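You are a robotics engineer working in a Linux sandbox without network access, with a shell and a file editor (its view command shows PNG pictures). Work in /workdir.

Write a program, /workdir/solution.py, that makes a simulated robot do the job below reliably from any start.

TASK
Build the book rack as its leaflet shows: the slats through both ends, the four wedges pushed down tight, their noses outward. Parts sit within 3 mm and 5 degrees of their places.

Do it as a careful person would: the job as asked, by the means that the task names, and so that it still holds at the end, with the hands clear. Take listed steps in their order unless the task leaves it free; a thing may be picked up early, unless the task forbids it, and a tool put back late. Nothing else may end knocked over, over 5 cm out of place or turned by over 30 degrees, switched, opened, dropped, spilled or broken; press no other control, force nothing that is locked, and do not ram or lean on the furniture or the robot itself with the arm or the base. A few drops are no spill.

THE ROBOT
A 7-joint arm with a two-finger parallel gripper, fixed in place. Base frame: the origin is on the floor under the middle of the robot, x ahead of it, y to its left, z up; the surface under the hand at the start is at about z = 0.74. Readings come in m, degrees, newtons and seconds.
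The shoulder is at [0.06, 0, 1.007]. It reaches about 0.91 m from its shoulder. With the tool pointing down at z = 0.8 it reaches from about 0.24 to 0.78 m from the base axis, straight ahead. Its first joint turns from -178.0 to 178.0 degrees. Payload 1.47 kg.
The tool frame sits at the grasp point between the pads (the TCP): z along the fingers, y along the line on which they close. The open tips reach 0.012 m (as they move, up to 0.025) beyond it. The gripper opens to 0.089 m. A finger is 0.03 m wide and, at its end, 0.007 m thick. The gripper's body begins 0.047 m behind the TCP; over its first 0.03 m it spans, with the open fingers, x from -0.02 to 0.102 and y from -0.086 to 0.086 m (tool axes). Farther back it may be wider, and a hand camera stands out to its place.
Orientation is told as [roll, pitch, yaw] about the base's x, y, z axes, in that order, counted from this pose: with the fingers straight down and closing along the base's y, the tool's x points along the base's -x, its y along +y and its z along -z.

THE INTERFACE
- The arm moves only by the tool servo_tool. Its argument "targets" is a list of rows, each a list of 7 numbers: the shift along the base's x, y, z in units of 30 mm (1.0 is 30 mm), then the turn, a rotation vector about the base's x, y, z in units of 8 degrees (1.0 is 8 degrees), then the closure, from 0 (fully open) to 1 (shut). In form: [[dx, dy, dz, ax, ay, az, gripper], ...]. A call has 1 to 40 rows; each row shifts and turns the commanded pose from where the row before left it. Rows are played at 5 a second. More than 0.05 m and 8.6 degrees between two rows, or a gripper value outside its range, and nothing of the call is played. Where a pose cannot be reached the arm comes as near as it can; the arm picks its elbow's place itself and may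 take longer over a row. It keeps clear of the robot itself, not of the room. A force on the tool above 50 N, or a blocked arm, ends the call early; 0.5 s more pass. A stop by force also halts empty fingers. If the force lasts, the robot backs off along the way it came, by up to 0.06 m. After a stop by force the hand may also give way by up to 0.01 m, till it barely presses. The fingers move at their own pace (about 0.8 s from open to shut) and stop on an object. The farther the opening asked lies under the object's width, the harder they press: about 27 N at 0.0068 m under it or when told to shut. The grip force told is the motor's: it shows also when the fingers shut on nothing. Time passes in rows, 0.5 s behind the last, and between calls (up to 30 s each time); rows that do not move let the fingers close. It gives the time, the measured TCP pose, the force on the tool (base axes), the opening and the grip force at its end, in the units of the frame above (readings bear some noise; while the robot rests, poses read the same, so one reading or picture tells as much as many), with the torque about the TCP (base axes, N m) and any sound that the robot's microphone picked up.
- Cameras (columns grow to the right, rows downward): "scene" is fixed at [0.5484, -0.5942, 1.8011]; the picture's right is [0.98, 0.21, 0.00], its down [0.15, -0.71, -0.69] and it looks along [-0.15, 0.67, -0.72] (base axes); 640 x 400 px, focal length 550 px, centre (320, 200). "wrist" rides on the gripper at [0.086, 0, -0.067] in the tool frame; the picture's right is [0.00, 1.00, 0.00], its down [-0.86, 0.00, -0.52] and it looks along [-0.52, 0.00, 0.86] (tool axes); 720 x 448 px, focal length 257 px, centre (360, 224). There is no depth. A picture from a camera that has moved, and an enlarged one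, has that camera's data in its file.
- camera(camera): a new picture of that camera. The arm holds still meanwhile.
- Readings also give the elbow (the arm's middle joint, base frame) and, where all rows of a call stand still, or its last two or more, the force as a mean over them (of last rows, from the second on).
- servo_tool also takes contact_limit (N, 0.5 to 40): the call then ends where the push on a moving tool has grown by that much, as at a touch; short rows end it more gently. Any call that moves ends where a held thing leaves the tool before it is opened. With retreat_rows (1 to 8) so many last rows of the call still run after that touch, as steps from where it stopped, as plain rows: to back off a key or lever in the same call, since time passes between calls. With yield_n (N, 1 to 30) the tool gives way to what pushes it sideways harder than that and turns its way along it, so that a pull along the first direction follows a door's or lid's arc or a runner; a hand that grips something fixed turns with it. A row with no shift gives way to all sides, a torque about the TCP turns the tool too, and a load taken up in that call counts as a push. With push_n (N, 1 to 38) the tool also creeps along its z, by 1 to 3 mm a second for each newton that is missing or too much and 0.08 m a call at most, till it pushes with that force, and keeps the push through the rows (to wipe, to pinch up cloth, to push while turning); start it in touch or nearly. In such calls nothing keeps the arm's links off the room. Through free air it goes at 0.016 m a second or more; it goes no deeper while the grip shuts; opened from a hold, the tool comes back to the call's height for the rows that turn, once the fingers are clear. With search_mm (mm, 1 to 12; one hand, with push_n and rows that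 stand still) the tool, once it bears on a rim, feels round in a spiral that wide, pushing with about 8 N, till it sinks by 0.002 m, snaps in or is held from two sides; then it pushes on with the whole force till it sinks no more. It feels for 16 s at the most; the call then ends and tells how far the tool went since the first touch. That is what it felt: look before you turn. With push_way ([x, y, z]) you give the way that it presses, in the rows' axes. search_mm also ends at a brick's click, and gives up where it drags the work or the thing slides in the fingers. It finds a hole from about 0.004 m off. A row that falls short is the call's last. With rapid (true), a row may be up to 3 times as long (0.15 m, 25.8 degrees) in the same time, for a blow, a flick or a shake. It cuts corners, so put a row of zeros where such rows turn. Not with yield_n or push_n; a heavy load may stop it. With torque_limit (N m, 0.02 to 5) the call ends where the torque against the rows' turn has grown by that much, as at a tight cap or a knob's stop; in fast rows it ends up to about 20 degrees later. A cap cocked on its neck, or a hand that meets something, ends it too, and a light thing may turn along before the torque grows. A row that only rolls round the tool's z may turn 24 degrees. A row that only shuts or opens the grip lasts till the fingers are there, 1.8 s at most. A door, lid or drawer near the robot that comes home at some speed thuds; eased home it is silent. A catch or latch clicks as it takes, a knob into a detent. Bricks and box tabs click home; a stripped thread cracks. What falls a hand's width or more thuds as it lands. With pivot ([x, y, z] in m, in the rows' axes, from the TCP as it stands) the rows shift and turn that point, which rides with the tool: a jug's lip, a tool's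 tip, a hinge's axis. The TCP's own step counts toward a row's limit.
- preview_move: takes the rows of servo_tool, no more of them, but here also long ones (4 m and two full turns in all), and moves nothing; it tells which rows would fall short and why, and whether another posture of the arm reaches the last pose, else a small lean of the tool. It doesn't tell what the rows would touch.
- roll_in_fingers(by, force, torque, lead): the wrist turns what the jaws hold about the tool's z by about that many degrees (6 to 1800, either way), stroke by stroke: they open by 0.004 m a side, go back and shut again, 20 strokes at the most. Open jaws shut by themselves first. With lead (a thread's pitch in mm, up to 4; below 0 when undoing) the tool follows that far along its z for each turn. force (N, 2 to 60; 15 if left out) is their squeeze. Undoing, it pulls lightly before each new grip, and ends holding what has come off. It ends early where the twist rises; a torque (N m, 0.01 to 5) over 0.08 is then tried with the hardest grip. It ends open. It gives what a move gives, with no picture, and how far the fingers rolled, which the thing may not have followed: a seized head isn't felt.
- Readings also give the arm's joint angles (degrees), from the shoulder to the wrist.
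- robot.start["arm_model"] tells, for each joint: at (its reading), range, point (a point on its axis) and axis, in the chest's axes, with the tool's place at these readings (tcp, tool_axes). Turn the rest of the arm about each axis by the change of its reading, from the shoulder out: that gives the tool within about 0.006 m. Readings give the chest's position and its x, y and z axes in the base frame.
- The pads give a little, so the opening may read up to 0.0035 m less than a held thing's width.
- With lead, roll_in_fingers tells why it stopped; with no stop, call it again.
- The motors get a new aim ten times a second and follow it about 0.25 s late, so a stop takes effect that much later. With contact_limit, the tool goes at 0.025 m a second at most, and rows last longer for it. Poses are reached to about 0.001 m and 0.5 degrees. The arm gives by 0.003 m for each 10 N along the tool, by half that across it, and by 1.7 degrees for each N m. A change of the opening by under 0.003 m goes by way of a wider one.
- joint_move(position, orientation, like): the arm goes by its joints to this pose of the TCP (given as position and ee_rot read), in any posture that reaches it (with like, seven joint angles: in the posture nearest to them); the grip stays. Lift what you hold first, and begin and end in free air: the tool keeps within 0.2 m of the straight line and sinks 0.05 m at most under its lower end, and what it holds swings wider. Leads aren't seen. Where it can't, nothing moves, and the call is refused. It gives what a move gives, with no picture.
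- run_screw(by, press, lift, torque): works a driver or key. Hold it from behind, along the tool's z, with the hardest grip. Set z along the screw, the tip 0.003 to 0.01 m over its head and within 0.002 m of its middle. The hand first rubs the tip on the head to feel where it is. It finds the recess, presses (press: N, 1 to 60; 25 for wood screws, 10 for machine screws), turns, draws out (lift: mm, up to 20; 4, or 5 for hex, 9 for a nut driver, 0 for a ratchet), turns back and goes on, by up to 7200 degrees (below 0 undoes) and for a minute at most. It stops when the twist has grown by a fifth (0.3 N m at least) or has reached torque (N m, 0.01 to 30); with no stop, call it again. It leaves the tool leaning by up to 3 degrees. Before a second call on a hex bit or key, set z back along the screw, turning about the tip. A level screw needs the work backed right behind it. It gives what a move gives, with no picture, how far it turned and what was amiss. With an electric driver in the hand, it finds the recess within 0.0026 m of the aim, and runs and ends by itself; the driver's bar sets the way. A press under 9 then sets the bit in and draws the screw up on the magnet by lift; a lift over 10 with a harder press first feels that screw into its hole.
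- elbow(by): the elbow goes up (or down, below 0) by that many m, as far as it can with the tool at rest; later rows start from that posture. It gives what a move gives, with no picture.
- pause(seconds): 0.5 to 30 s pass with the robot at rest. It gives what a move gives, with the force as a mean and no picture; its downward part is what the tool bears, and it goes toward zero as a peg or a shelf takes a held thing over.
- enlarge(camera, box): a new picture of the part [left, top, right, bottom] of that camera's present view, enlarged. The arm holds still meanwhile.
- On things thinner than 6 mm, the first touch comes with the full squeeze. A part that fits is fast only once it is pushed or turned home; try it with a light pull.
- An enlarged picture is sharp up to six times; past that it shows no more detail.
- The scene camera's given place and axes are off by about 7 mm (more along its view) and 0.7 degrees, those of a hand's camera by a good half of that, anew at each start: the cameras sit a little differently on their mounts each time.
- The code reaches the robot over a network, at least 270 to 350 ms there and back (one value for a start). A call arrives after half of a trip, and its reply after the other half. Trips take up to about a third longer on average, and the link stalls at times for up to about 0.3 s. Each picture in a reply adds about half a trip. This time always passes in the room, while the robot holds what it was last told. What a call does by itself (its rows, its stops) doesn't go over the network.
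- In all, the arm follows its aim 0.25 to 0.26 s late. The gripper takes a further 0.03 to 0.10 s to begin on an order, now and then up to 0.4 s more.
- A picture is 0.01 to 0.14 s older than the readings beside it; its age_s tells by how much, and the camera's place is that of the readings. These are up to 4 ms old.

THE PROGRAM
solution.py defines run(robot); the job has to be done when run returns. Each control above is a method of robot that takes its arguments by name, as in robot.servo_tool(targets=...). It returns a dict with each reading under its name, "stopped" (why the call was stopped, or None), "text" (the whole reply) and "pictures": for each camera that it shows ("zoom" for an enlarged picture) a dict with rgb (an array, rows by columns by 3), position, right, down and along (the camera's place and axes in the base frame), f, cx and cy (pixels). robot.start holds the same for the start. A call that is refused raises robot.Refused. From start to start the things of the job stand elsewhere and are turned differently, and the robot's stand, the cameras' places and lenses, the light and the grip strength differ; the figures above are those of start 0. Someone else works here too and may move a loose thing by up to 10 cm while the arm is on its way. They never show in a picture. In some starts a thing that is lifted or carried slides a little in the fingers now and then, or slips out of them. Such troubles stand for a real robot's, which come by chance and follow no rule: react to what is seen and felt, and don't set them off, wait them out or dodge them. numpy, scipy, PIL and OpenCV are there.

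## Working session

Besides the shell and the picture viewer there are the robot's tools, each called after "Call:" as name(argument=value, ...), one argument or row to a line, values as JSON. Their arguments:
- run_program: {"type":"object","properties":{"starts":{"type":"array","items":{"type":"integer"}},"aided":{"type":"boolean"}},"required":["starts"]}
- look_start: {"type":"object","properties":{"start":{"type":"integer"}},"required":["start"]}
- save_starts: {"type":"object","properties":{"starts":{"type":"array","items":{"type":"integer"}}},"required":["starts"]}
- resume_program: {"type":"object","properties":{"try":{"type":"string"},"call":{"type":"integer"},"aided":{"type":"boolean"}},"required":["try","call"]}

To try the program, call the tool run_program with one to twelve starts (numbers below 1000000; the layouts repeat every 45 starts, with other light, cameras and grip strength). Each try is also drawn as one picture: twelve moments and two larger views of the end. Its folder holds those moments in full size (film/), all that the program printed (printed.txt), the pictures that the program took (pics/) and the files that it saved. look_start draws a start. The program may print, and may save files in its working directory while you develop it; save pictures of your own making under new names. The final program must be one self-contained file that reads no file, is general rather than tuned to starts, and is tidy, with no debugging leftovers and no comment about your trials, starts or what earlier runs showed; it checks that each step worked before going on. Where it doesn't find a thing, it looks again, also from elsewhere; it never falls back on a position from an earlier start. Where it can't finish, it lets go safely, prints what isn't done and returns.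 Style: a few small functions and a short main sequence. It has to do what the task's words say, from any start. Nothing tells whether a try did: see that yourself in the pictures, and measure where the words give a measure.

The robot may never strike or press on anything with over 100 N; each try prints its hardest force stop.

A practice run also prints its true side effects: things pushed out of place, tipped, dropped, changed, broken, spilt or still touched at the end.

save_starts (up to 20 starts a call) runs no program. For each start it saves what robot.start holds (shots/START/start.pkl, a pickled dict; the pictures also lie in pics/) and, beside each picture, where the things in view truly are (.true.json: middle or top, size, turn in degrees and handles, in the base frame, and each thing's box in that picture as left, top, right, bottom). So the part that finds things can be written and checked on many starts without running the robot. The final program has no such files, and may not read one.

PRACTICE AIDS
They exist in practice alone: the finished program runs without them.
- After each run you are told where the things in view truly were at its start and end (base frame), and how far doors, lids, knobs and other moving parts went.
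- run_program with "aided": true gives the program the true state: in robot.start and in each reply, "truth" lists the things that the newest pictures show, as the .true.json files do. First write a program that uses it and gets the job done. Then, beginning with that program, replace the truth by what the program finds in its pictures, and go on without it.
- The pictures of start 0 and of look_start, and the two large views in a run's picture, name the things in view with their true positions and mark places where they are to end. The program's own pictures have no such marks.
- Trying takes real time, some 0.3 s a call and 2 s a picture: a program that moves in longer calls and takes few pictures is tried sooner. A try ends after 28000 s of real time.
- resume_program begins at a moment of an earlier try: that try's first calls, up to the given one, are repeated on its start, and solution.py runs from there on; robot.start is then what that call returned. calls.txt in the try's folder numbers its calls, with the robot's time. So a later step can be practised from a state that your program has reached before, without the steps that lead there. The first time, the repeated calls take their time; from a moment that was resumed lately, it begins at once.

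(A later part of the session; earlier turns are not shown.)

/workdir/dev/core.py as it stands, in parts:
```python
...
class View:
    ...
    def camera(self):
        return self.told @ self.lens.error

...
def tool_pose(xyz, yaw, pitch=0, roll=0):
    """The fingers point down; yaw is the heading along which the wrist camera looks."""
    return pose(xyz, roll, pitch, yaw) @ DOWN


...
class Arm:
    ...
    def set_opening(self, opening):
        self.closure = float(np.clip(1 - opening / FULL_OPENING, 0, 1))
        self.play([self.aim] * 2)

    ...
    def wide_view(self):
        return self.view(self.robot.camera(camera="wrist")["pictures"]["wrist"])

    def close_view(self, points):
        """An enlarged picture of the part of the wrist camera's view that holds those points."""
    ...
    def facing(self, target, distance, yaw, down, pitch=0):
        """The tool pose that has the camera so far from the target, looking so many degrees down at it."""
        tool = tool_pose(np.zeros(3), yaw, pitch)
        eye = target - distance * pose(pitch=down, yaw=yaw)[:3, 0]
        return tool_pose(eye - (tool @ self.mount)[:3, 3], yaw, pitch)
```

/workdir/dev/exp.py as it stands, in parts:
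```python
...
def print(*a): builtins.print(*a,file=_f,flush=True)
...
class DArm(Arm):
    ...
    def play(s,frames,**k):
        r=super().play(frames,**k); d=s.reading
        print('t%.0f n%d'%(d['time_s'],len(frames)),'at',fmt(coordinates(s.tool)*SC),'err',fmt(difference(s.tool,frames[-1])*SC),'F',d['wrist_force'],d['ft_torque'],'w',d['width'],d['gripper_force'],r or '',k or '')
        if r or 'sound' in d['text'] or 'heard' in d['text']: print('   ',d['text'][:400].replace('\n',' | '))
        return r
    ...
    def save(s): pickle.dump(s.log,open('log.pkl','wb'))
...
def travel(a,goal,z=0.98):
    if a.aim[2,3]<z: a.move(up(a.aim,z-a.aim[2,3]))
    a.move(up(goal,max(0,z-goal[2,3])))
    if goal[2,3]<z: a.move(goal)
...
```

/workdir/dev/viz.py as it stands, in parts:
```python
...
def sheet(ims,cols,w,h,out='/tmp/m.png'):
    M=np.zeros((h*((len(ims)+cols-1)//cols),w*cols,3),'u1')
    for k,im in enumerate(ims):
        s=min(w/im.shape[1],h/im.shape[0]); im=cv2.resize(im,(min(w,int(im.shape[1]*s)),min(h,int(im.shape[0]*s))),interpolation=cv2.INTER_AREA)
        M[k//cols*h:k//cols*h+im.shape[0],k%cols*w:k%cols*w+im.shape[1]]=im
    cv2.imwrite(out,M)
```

Call:
resume_program(
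  try="020_start11",
  call=177,
  aided=true,
)

```text
start 11: the program ran to its end; ended at 381 s after 54 calls; force stops 0; side effects: none; picture: runs/026_start11/film.png
truly, at the start (base frame, m): rack end middle [0.357, 0.375, 0.802], turned -159.0 degrees; rack end middle [0.435, 0.126, 0.811], turned 24.0 degrees; slat middle [0.068, 0.64, 0.767], turned 51.0 degrees; slat middle [0.134, 0.587, 0.767], turned 51.0 degrees; wedge middle [0.524, 0.064, 0.782], turned -47.0 degrees; wedge middle [0.564, 0.102, 0.782], turned -47.0 degrees; wedge middle [0.605, 0.139, 0.782], turned -47.0 degrees; wedge middle [0.645, 0.177, 0.782], turned -47.0 degrees; slat board middle [0.101, 0.614, 0.75], turned -39.0 degrees; duster middle [-0.115, 0.732, 0.758], its own corners [[-0.116, 0.819, 0.741], [-0.004, 0.764, 0.753], [-0.161, 0.6, 0.741], [-0.22, 0.778, 0.741]], 34% lying open
truly, at the end (base frame, m): rack end middle [0.39, 0.33, 0.802], turned 133.0 degrees; rack end middle [0.268, 0.459, 0.802], turned 133.0 degrees; slat middle [0.353, 0.418, 0.785], turned 133.0 degrees; slat middle [0.305, 0.372, 0.785], turned 133.0 degrees; wedge middle [0.381, 0.292, 0.792], turned -47.0 degrees; wedge middle [0.429, 0.338, 0.791], turned -47.0 degrees; wedge middle [0.606, 0.141, 0.782], turned -47.0 degrees; wedge middle [0.646, 0.179, 0.782], turned -47.0 degrees; book rack leaflet middle [0.508, 0.638, 0.873], turned -41.0 degrees; slat board middle [0.05, 0.67, 0.75], turned -48.0 degrees; wedge board middle [0.552, 0.183, 0.759], turned -47.0 degrees
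```

```bash
cd /workdir; grep -v "truth wedge\|truth slat" runs/026_start11/log.txt | cut -c1-170; rm -f /tmp/m.png; python3 -c "
import pickle,sys;sys.path.insert(0,'dev');import viz
L=pickle.load(open('runs/026_start11/log.pkl','rb'))
viz.sheet([p['rgb'][...,::-1] for p in L[3:]],3,500,311)"; tail -1 runs/026_start11/calls.txt
```

```text
fit 1 B score 0.70 off [ 0.22 -0.12 -0.1   0.09 -0.02  0.14] pose [436.25 126.98 749.4 ] [ 0.09 -0.02 24.14]
t340 n2 at [ 436.3  127.9  832.  -245.8   -0.1    0. ] err [ 0.62  1.33 -0.38  0.    0.03  0.06] F [-0.4, 0.2, 1.4] [0.01, 0.04, 0.01] w 0.0179 27.6  
t344 n14 at [ 436.6  127.6  982.1 -245.8   -0.1   -0.1] err [ 0.92  1.03 -0.28  0.04 -0.06  0.06] F [-0.7, -0.4, -2.4] [0.0, 0.0, -0.01] w 0.0179 28.1  
fit 2 held score 0.56 off [ 0.33  0.41 -0.21  0.38  0.04  0.03] pose [436.6  127.01 899.09] [ 0.51 -0.06 24.14]
t350 n23 at [ 200.5  532.5  973.2 -136.8    0.4   -0.1] err [ 0.99  1.22 -0.11  0.08  0.03 -0.03] F [-0.2, 0.3, -1.9] [0.01, 0.0, 0.01] w 0.0179 28.3  
fit 3 held score 0.54 off [-0.1  -0.    0.3  -0.    0.1   0.19] pose [201.8  533.07 890.78] [ -0.04  -0.01 133.39]
fit 4 slat score 0.56 off [ 1.2   0.35 -0.21  0.02 -0.58  0.39] pose [304.69 373.15 785.29] [  0.02  -0.58 -46.41]
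fit 5 slat score 0.53 off [ 0.77  0.06  0.52  0.   -0.42  0.26] pose [352.3  418.45 786.02] [  0.    -0.42 -46.54]
t354 n12 at [ 199.8  532.   830.9 -136.8    0.4   -0.1] err [ 0.27  0.75 -0.11  0.01 -0.03  0.15] F [0.2, 0.7, -1.3] [0.0, 0.0, 0.0] w 0.0179 27.8  
t356 n6 at [ 224.9  504.7  826.8 -136.8    0.4   -0.1] err [ 0.72 -0.31 -0.21  0.01 -0.03  0.15] F [-0.2, 0.1, -1.7] [-0.02, 0.01, -0.02] w 0.0179 27.9  
t357 n1 at [ 224.8  504.9  826.8 -136.8    0.4   -0.1] err [ 1.06 -0.3  -0.34  0.01 -0.03  0.15] F [-0.4, -0.1, -2.1] [0.03, -0.03, 0.04] w 0.0179 28.1  
t358 n1 at [ 225.8  505.2  826.9 -136.8    0.4   -0.1] err [ 2.43 -0.06 -0.37  0.01 -0.03  0.15] F [0.6, -0.4, -2.0] [0.01, 0.03, 0.02] w 0.0179 27.5  
t359 n1 at [ 223.7  505.2  826.8 -136.7    0.5   -0.1] err [ 1.31  0.05 -0.54  0.08 -0.11  0.25] F [0.2, 0.4, -1.7] [-0.03, 0.02, -0.01] w 0.0179 28.2  
t360 n1 at [ 223.8  505.2  827.1 -136.8    0.4   -0.1] err [ 1.12  0.17 -0.36  0.01 -0.03  0.15] F [-0.4, 1.2, -2.1] [-0.01, 0.0, 0.01] w 0.0179 27.5  
t361 n4 at [ 224.1  505.3  823.3 -136.8    0.4   -0.1] err [ 1.42  0.27  3.84  0.01 -0.03  0.15] F [0.1, 0.4, -2.9] [0.02, -0.01, -0.02] w 0.0179 27.2 stopped in row 4: t
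    time_s: 361.4 | position: [0.2241, 0.5053, 0.8233] | ee_rot: [-0.1, 0.4, -136.8] | wrist_force: [0.1, 0.4, -2.9] | ft_torque: [0.02, -0.01, -0.02] | width: 0.0179 | g
t363 n2 at [ 224.2  505.9  823.  -136.8    0.5   -0.1] err [ 0.1   0.6  -0.3   0.07 -0.07 -0.  ] F [0.1, 0.5, 1.5] [0.03, 0.0, 0.0] w 0.0218 0.1  
fit 6 down score 0.53 off [-0.19  0.94  0.05  0.02  0.03 -0.21] pose [224.75 505.74 740.51] [ -0.03   0.01 133.17]
t364 n1 at [ 224.2  505.9  824.1 -136.8    0.4   -0.1] err [ 0.1  0.6 -0.2  0.  -0.  -0. ] F [0.4, 0.3, 0.4] [-0.01, -0.03, -0.01] w 0.0218 0.0  
t366 n6 at [ 237.8  490.5  824.3 -136.8    0.5   -0.1] err [ 0.01 -0.22  0.    0.07 -0.07 -0.  ] F [-0.7, 0.4, -0.2] [0.02, 0.0, 0.04] w 0.0218 0.2  
   truth rack end [0.389, 0.331, 0.802] 133.0 0 [0.74, 0.864]
   truth rack end [0.237, 0.493, 0.802] 133.0 0 [0.74, 0.864]
t370 n6 at [ 250.8  475.7  823.9 -136.8    0.5   -0.1] err [-0.68 -0.44 -0.4   0.07 -0.07 -0.  ] F [-0.5, 0.9, -0.4] [0.04, -0.01, 0.0] w 0.0218 0.1  
   truth rack end [0.389, 0.331, 0.802] 133.0 0 [0.74, 0.864]
   truth rack end [0.251, 0.478, 0.802] 133.0 0 [0.74, 0.864]
t373 n6 at [ 264.3  461.2  824.6 -136.8    0.5   -0.1] err [-0.87 -0.36  0.3   0.07 -0.07 -0.  ] F [-0.5, 0.8, 0.3] [0.01, 0.01, 0.0] w 0.0218 0.2  
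   truth rack end [0.389, 0.331, 0.802] 133.0 0 [0.74, 0.864]
   truth rack end [0.264, 0.464, 0.802] 133.0 0 [0.74, 0.864]
t375 n2 at [ 268.   456.4  824.7 -136.7    0.5   -0.1] err [-1.96 -0.06  0.4   0.07 -0.07  0.1 ] F [-1.2, 0.4, 0.7] [0.05, 0.04, 0.04] w 0.0218 1.2  
   truth rack end [0.39, 0.33, 0.802] 133.0 0 [0.74, 0.864]
   truth rack end [0.268, 0.459, 0.802] 133.0 0 [0.74, 0.864]
t378 n2 at [ 268.4  455.9  824.6 -136.7    0.5   -0.2] err [-1.56 -0.56  0.3   0.14 -0.    0.1 ] F [0.3, -0.1, -0.5] [-0.01, -0.01, 0.0] w 0.0401 0.1  
t380 n8 at [ 269.1  456.1  924.2 -136.7    0.5   -0.2] err [-0.86 -0.36 -0.1   0.14 -0.    0.1 ] F [0.4, -0.1, 0.6] [0.02, 0.03, 0.02] w 0.0401 0.1  
231 380.3 s camera
```

View /tmp/m.png

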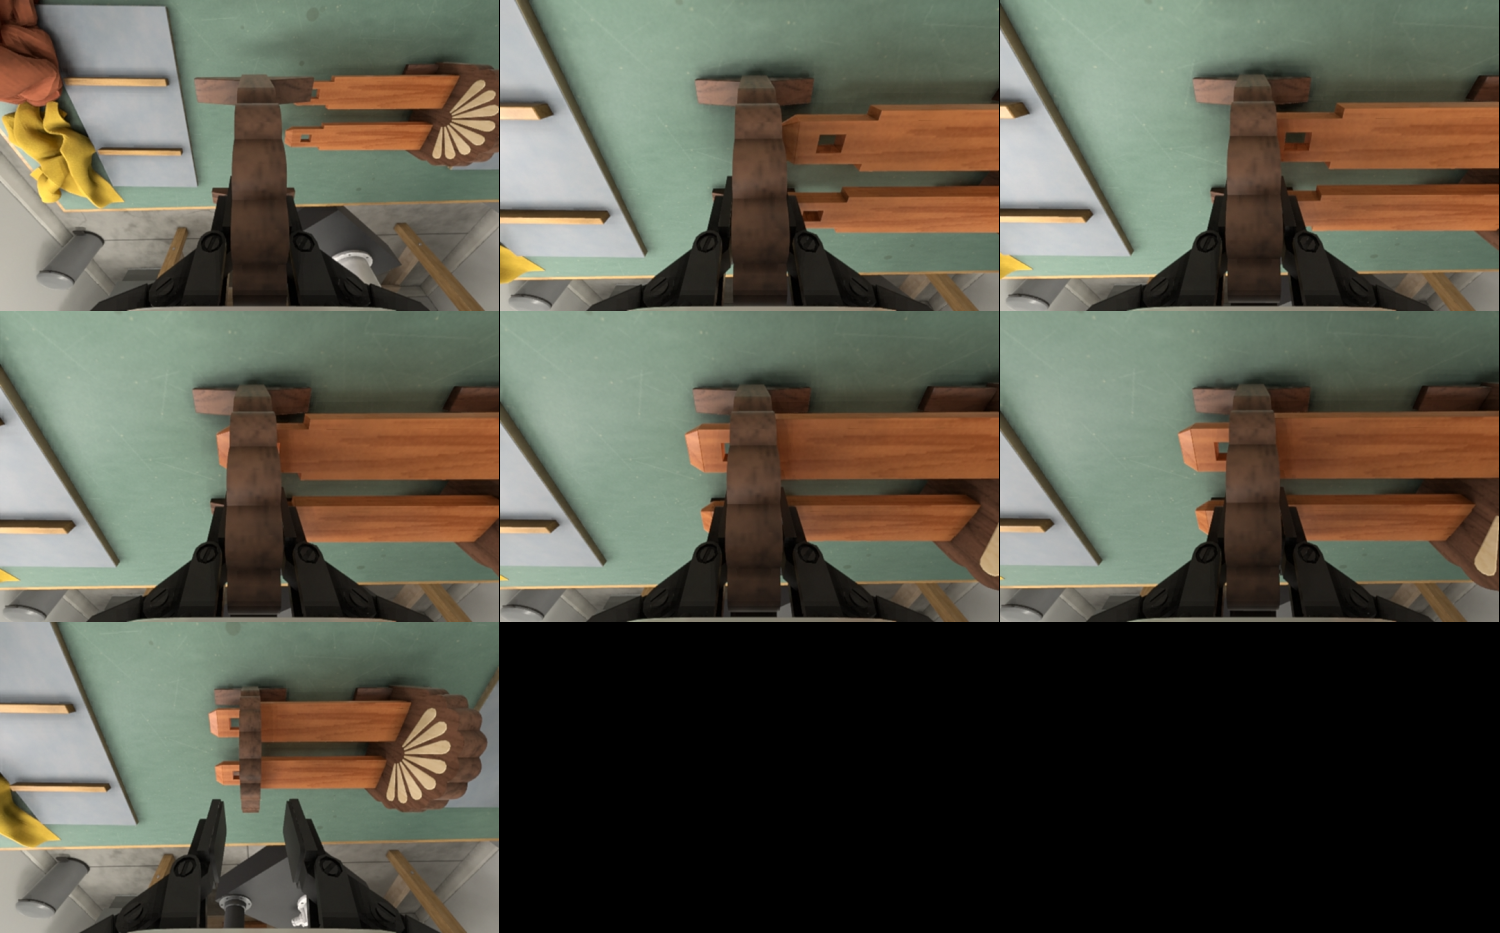

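```bash
cd /workdir
python3 - <<'EOF'
import pickle,sys,json,glob,collections
sys.path.insert(0,'dev');import viz
names=collections.Counter()
for s in range(20):
    n=set()
    for f in glob.glob(f'shots/{s}/pics/*.true.json'):
        n|={t['name'] for t in json.load(open(f))['things']}
    names.update(n)
print(names)
ims=[]
for s in (0,6,12,13,14,17):
    L=pickle.load(open(f'runs/009_start{s}/log.pkl','rb'))
    print(s,len(L),L[0].keys() if s==0 else '',[p.get('tag') for p in L])
    ims+=[p['rgb'][...,::-1] for p in L if p['rgb'].shape[1]==720][:3]
viz.sheet(ims,3,480,299)
EOF
```

```text
Counter({'slat': 20, 'wedge': 20, 'rack end': 20, 'slat board': 10, 'wedge board': 9, 'book rack leaflet': 3, 'duster': 2})
0 3 dict_keys(['position', 'right', 'down', 'along', 'f', 'cx', 'cy', 'age_s', 'rgb', 'tag', 'cam', 'tcp', 'rot', 'width', 'truth']) ['survey', 'survey', 'survey']
6 3  ['survey', 'survey', 'survey']
12 3  ['survey', 'survey', 'survey']
13 3  ['survey', 'survey', 'survey']
14 3  ['survey', 'survey', 'survey']
17 3  ['survey', 'survey', 'survey']
```

View /tmp/m.png

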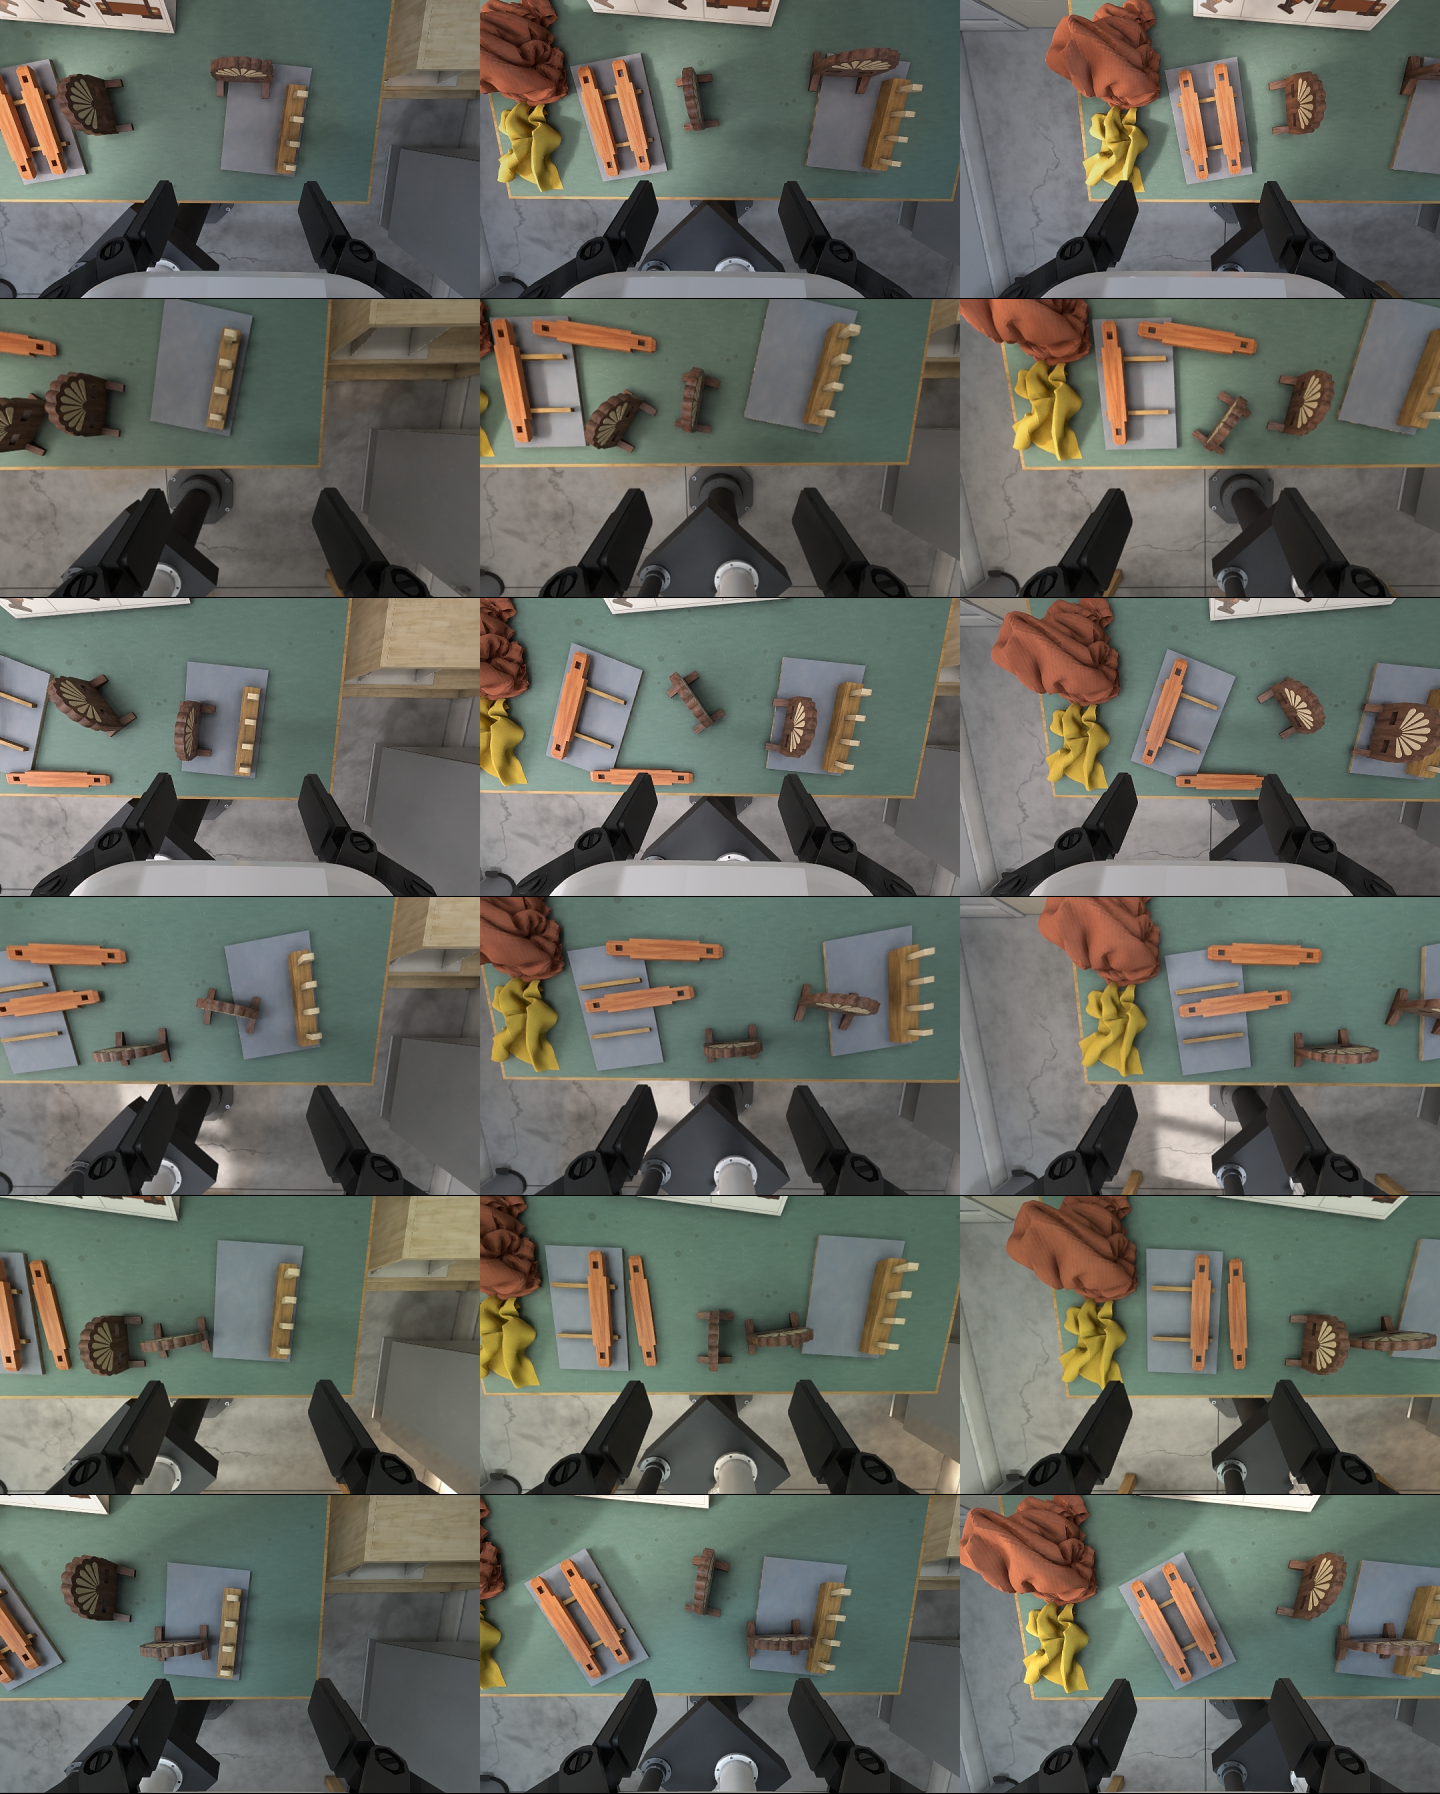

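```bash
cd /workdir; ls runs | tail -3; cat runs/009_start0/solution.py; python3 - <<'EOF'
import pickle,json,glob,numpy as np
for s in range(20):
    T={}
    for f in glob.glob(f'shots/{s}/pics/*.true.json'):
        for t in json.load(open(f))['things']: T[(t['name'],tuple(t['centre']))]=t
    o=[]
    for (n,c),t in sorted(T.items()):
        u,v=(c[0]-c[1])/2**.5,(c[0]+c[1])/2**.5
        if n in('rack end','slat'): o.append('%s(%.2f,%.2f)%d'%(n[0],u,v,(t['yaw']+45+90)%180-90))
    w=np.mean([c for (n,c) in T if n=='wedge'],0)
    print(s,' '.join(o),'w(%.2f,%.2f)'%((w[0]-w[1])/2**.5,(w[0]+w[1])/2**.5))
EOF
```

```text
024_start11
025_start11
026_start11
import sys,os
sys.path.insert(0,'/workdir/dev')
from lib0 import *
def run(robot):
    a=Arm(robot)
    a.go([a.p[0],a.p[1],1.09])
    for az,r in ((13,0.53),(45,0.44),(77,0.53)):
        a.go([r*np.cos(np.radians(az)),r*np.sin(np.radians(az)),1.09],-135,22,0,hold=1)
        a.shot(tag='survey')
    a.save()
0 r(-0.06,0.54)8 r(0.28,0.61)86 s(-0.30,0.49)-80 s(-0.22,0.51)-80 w(0.40,0.49)
1 r(-0.18,0.43)-29 r(-0.03,0.60)6 s(-0.42,0.51)-87 s(-0.34,0.52)-87 w(0.27,0.54)
2 r(-0.13,0.59)0 r(0.04,0.58)84 s(-0.41,0.49)-90 s(-0.24,0.45)-86 w(0.34,0.47)
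3 r(-0.02,0.56)-64 r(0.26,0.65)41 s(-0.28,0.61)-88 s(-0.19,0.62)-88 w(0.43,0.57)
4 r(-0.15,0.62)50 r(0.02,0.46)-85 s(-0.41,0.52)-84 s(-0.33,0.53)-84 w(0.32,0.46)
5 r(-0.08,0.55)-19 r(0.12,0.48)-50 s(-0.30,0.55)-90 s(-0.21,0.55)-90 w(0.42,0.57)
6 r(-0.23,0.50)-35 r(-0.06,0.54)-12 s(-0.48,0.58)-89 s(-0.28,0.69)-8 w(0.25,0.59)
7 r(0.26,0.45)-69 r(0.06,0.66)-73 s(-0.27,0.56)89 s(-0.12,0.52)89 w(0.47,0.51)
8 r(-0.03,0.57)-7 r(0.23,0.50)-16 s(-0.28,0.60)86 s(-0.19,0.59)86 w(0.35,0.59)
9 r(-0.19,0.47)-86 r(0.03,0.56)77 s(-0.42,0.55)-89 s(-0.33,0.55)-89 w(0.31,0.54)
10 r(-0.00,0.55)79 r(0.19,0.55)-24 s(-0.33,0.61)-71 s(-0.25,0.64)-71 w(0.32,0.64)
11 r(-0.01,0.52)66 r(0.22,0.40)69 s(-0.40,0.50)-84 s(-0.32,0.51)-84 w(0.33,0.50)
12 r(-0.06,0.53)35 r(0.17,0.48)-6 s(-0.21,0.34)-1 s(-0.37,0.52)69 w(0.30,0.47)
13 r(0.02,0.43)-85 r(0.25,0.53)78 s(-0.20,0.54)8 s(-0.13,0.66)-1 w(0.43,0.55)
14 r(-0.01,0.44)-1 r(0.13,0.45)-82 s(-0.28,0.50)88 s(-0.19,0.50)-86 w(0.38,0.51)
15 r(0.07,0.51)23 r(0.27,0.42)38 s(-0.37,0.48)-90 s(-0.22,0.55)-56 w(0.36,0.51)
16 r(-0.12,0.62)-74 r(0.07,0.67)-39 s(-0.37,0.53)89 s(-0.04,0.40)-27 w(0.39,0.52)
17 r(-0.03,0.57)-12 r(0.13,0.44)-88 s(-0.37,0.47)-64 s(-0.30,0.50)-64 w(0.25,0.46)
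18 r(0.03,0.66)30 r(0.20,0.64)40 s(-0.34,0.50)-87 s(-0.19,0.47)79 w(0.32,0.54)
19 r(-0.04,0.54)-80 r(0.22,0.42)23 s(-0.32,0.53)-90 s(-0.03,0.43)7 w(0.40,0.54)
```

```bash
cd /workdir
cat > solution.py <<'EOF'
import sys
sys.path.insert(0,'/workdir/dev')
from exp import *
def run(robot):
    a=DArm(robot,11); a.closure=1-.04/.089; a.quiet=True
    a.wide_view(); a.set_opening(.089)
    print([t for t in a.robot.camera(camera='scene')['truth'] if 'board' in t['name']])
    tgt=np.array([.57,.105,.775])
    for yaw,down,pitch,d in ((133,80,15,.2),(133,50,-10,.22),(-137,80,15,.2),(-137,50,-10,.22),(-70,55,0,.22),(180,60,0,.22)):
        travel(a,a.facing(tgt,d,yaw,down,pitch),z=.97); a.play([a.aim]*2)
        a.wide_view(); a.log[-1]['tag']='w'
        a.close_view(np.array([[.524,.064,.779],[.564,.102,.779]]).repeat(2,0)+np.array([[.02,-.02,0],[-.02,-.02,0],[-.02,.02,0],[.02,.02,0]])); a.log[-1]['tag']='z'
    a.save()
EOF
```

```text
(no output)
```

Call:
resume_program(
  try="026_start11",
  call=231,
  aided=true,
)

```text
start 11: the program ran to its end; ended at 437 s after 39 calls; force stops 0; side effects: none; picture: runs/027_start11/film.png
truly, at the start (base frame, m): rack end middle [0.357, 0.375, 0.802], turned -159.0 degrees; rack end middle [0.435, 0.126, 0.811], turned 24.0 degrees; slat middle [0.068, 0.64, 0.767], turned 51.0 degrees; slat middle [0.134, 0.587, 0.767], turned 51.0 degrees; wedge middle [0.524, 0.064, 0.782], turned -47.0 degrees; wedge middle [0.564, 0.102, 0.782], turned -47.0 degrees; wedge middle [0.605, 0.139, 0.782], turned -47.0 degrees; wedge middle [0.645, 0.177, 0.782], turned -47.0 degrees; slat board middle [0.101, 0.614, 0.75], turned -39.0 degrees; duster middle [-0.115, 0.732, 0.758], its own corners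 [[-0.116, 0.819, 0.741], [-0.004, 0.764, 0.753], [-0.161, 0.6, 0.741], [-0.22, 0.778, 0.741]], 34% lying open
truly, at the end (base frame, m): rack end middle [0.39, 0.33, 0.802], turned 133.0 degrees; rack end middle [0.268, 0.459, 0.802], turned 133.0 degrees; slat middle [0.353, 0.418, 0.785], turned 133.0 degrees; slat middle [0.305, 0.372, 0.785], turned 133.0 degrees; wedge middle [0.381, 0.292, 0.792], turned -47.0 degrees; wedge middle [0.429, 0.338, 0.791], turned -47.0 degrees; wedge middle [0.606, 0.141, 0.782], turned -47.0 degrees; wedge middle [0.646, 0.179, 0.782], turned -47.0 degrees; wedge board middle [0.552, 0.183, 0.759], turned -47.0 degrees
```

```bash
cd /workdir; ls; ls dev runs; wc -l dev/*.py
```

```text
dev
mont.py
pics
runs
shots
solution.py
start0
dev:
__pycache__
build.py
core.py
exp.py
lib0.py
meas.py
p1_shapes.py
p2_vision.py
p3_arm.py
tabcal.pkl
tabcal.py
viz.py

runs:
002_start1
003_start0
004_start11
005_start1
006_start1
007_start11
008_start1
009_start0
009_start12
009_start13
009_start14
009_start17
009_start6
010_start11
010_start12
010_start17
011_start11
012_start11
013_start11
014_start11
015_start11
016_start11
017_start11
018_start11
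019_start11
020_start11
021_start11
022_start11
023_start11
024_start11
025_start11
026_start11
027_start11
    3 dev/build.py
  525 dev/core.py
   72 dev/exp.py
   57 dev/lib0.py
   16 dev/meas.py
  218 dev/p1_shapes.py
  193 dev/p2_vision.py
  114 dev/p3_arm.py
   66 dev/tabcal.py
   17 dev/viz.py
 1281 total
```

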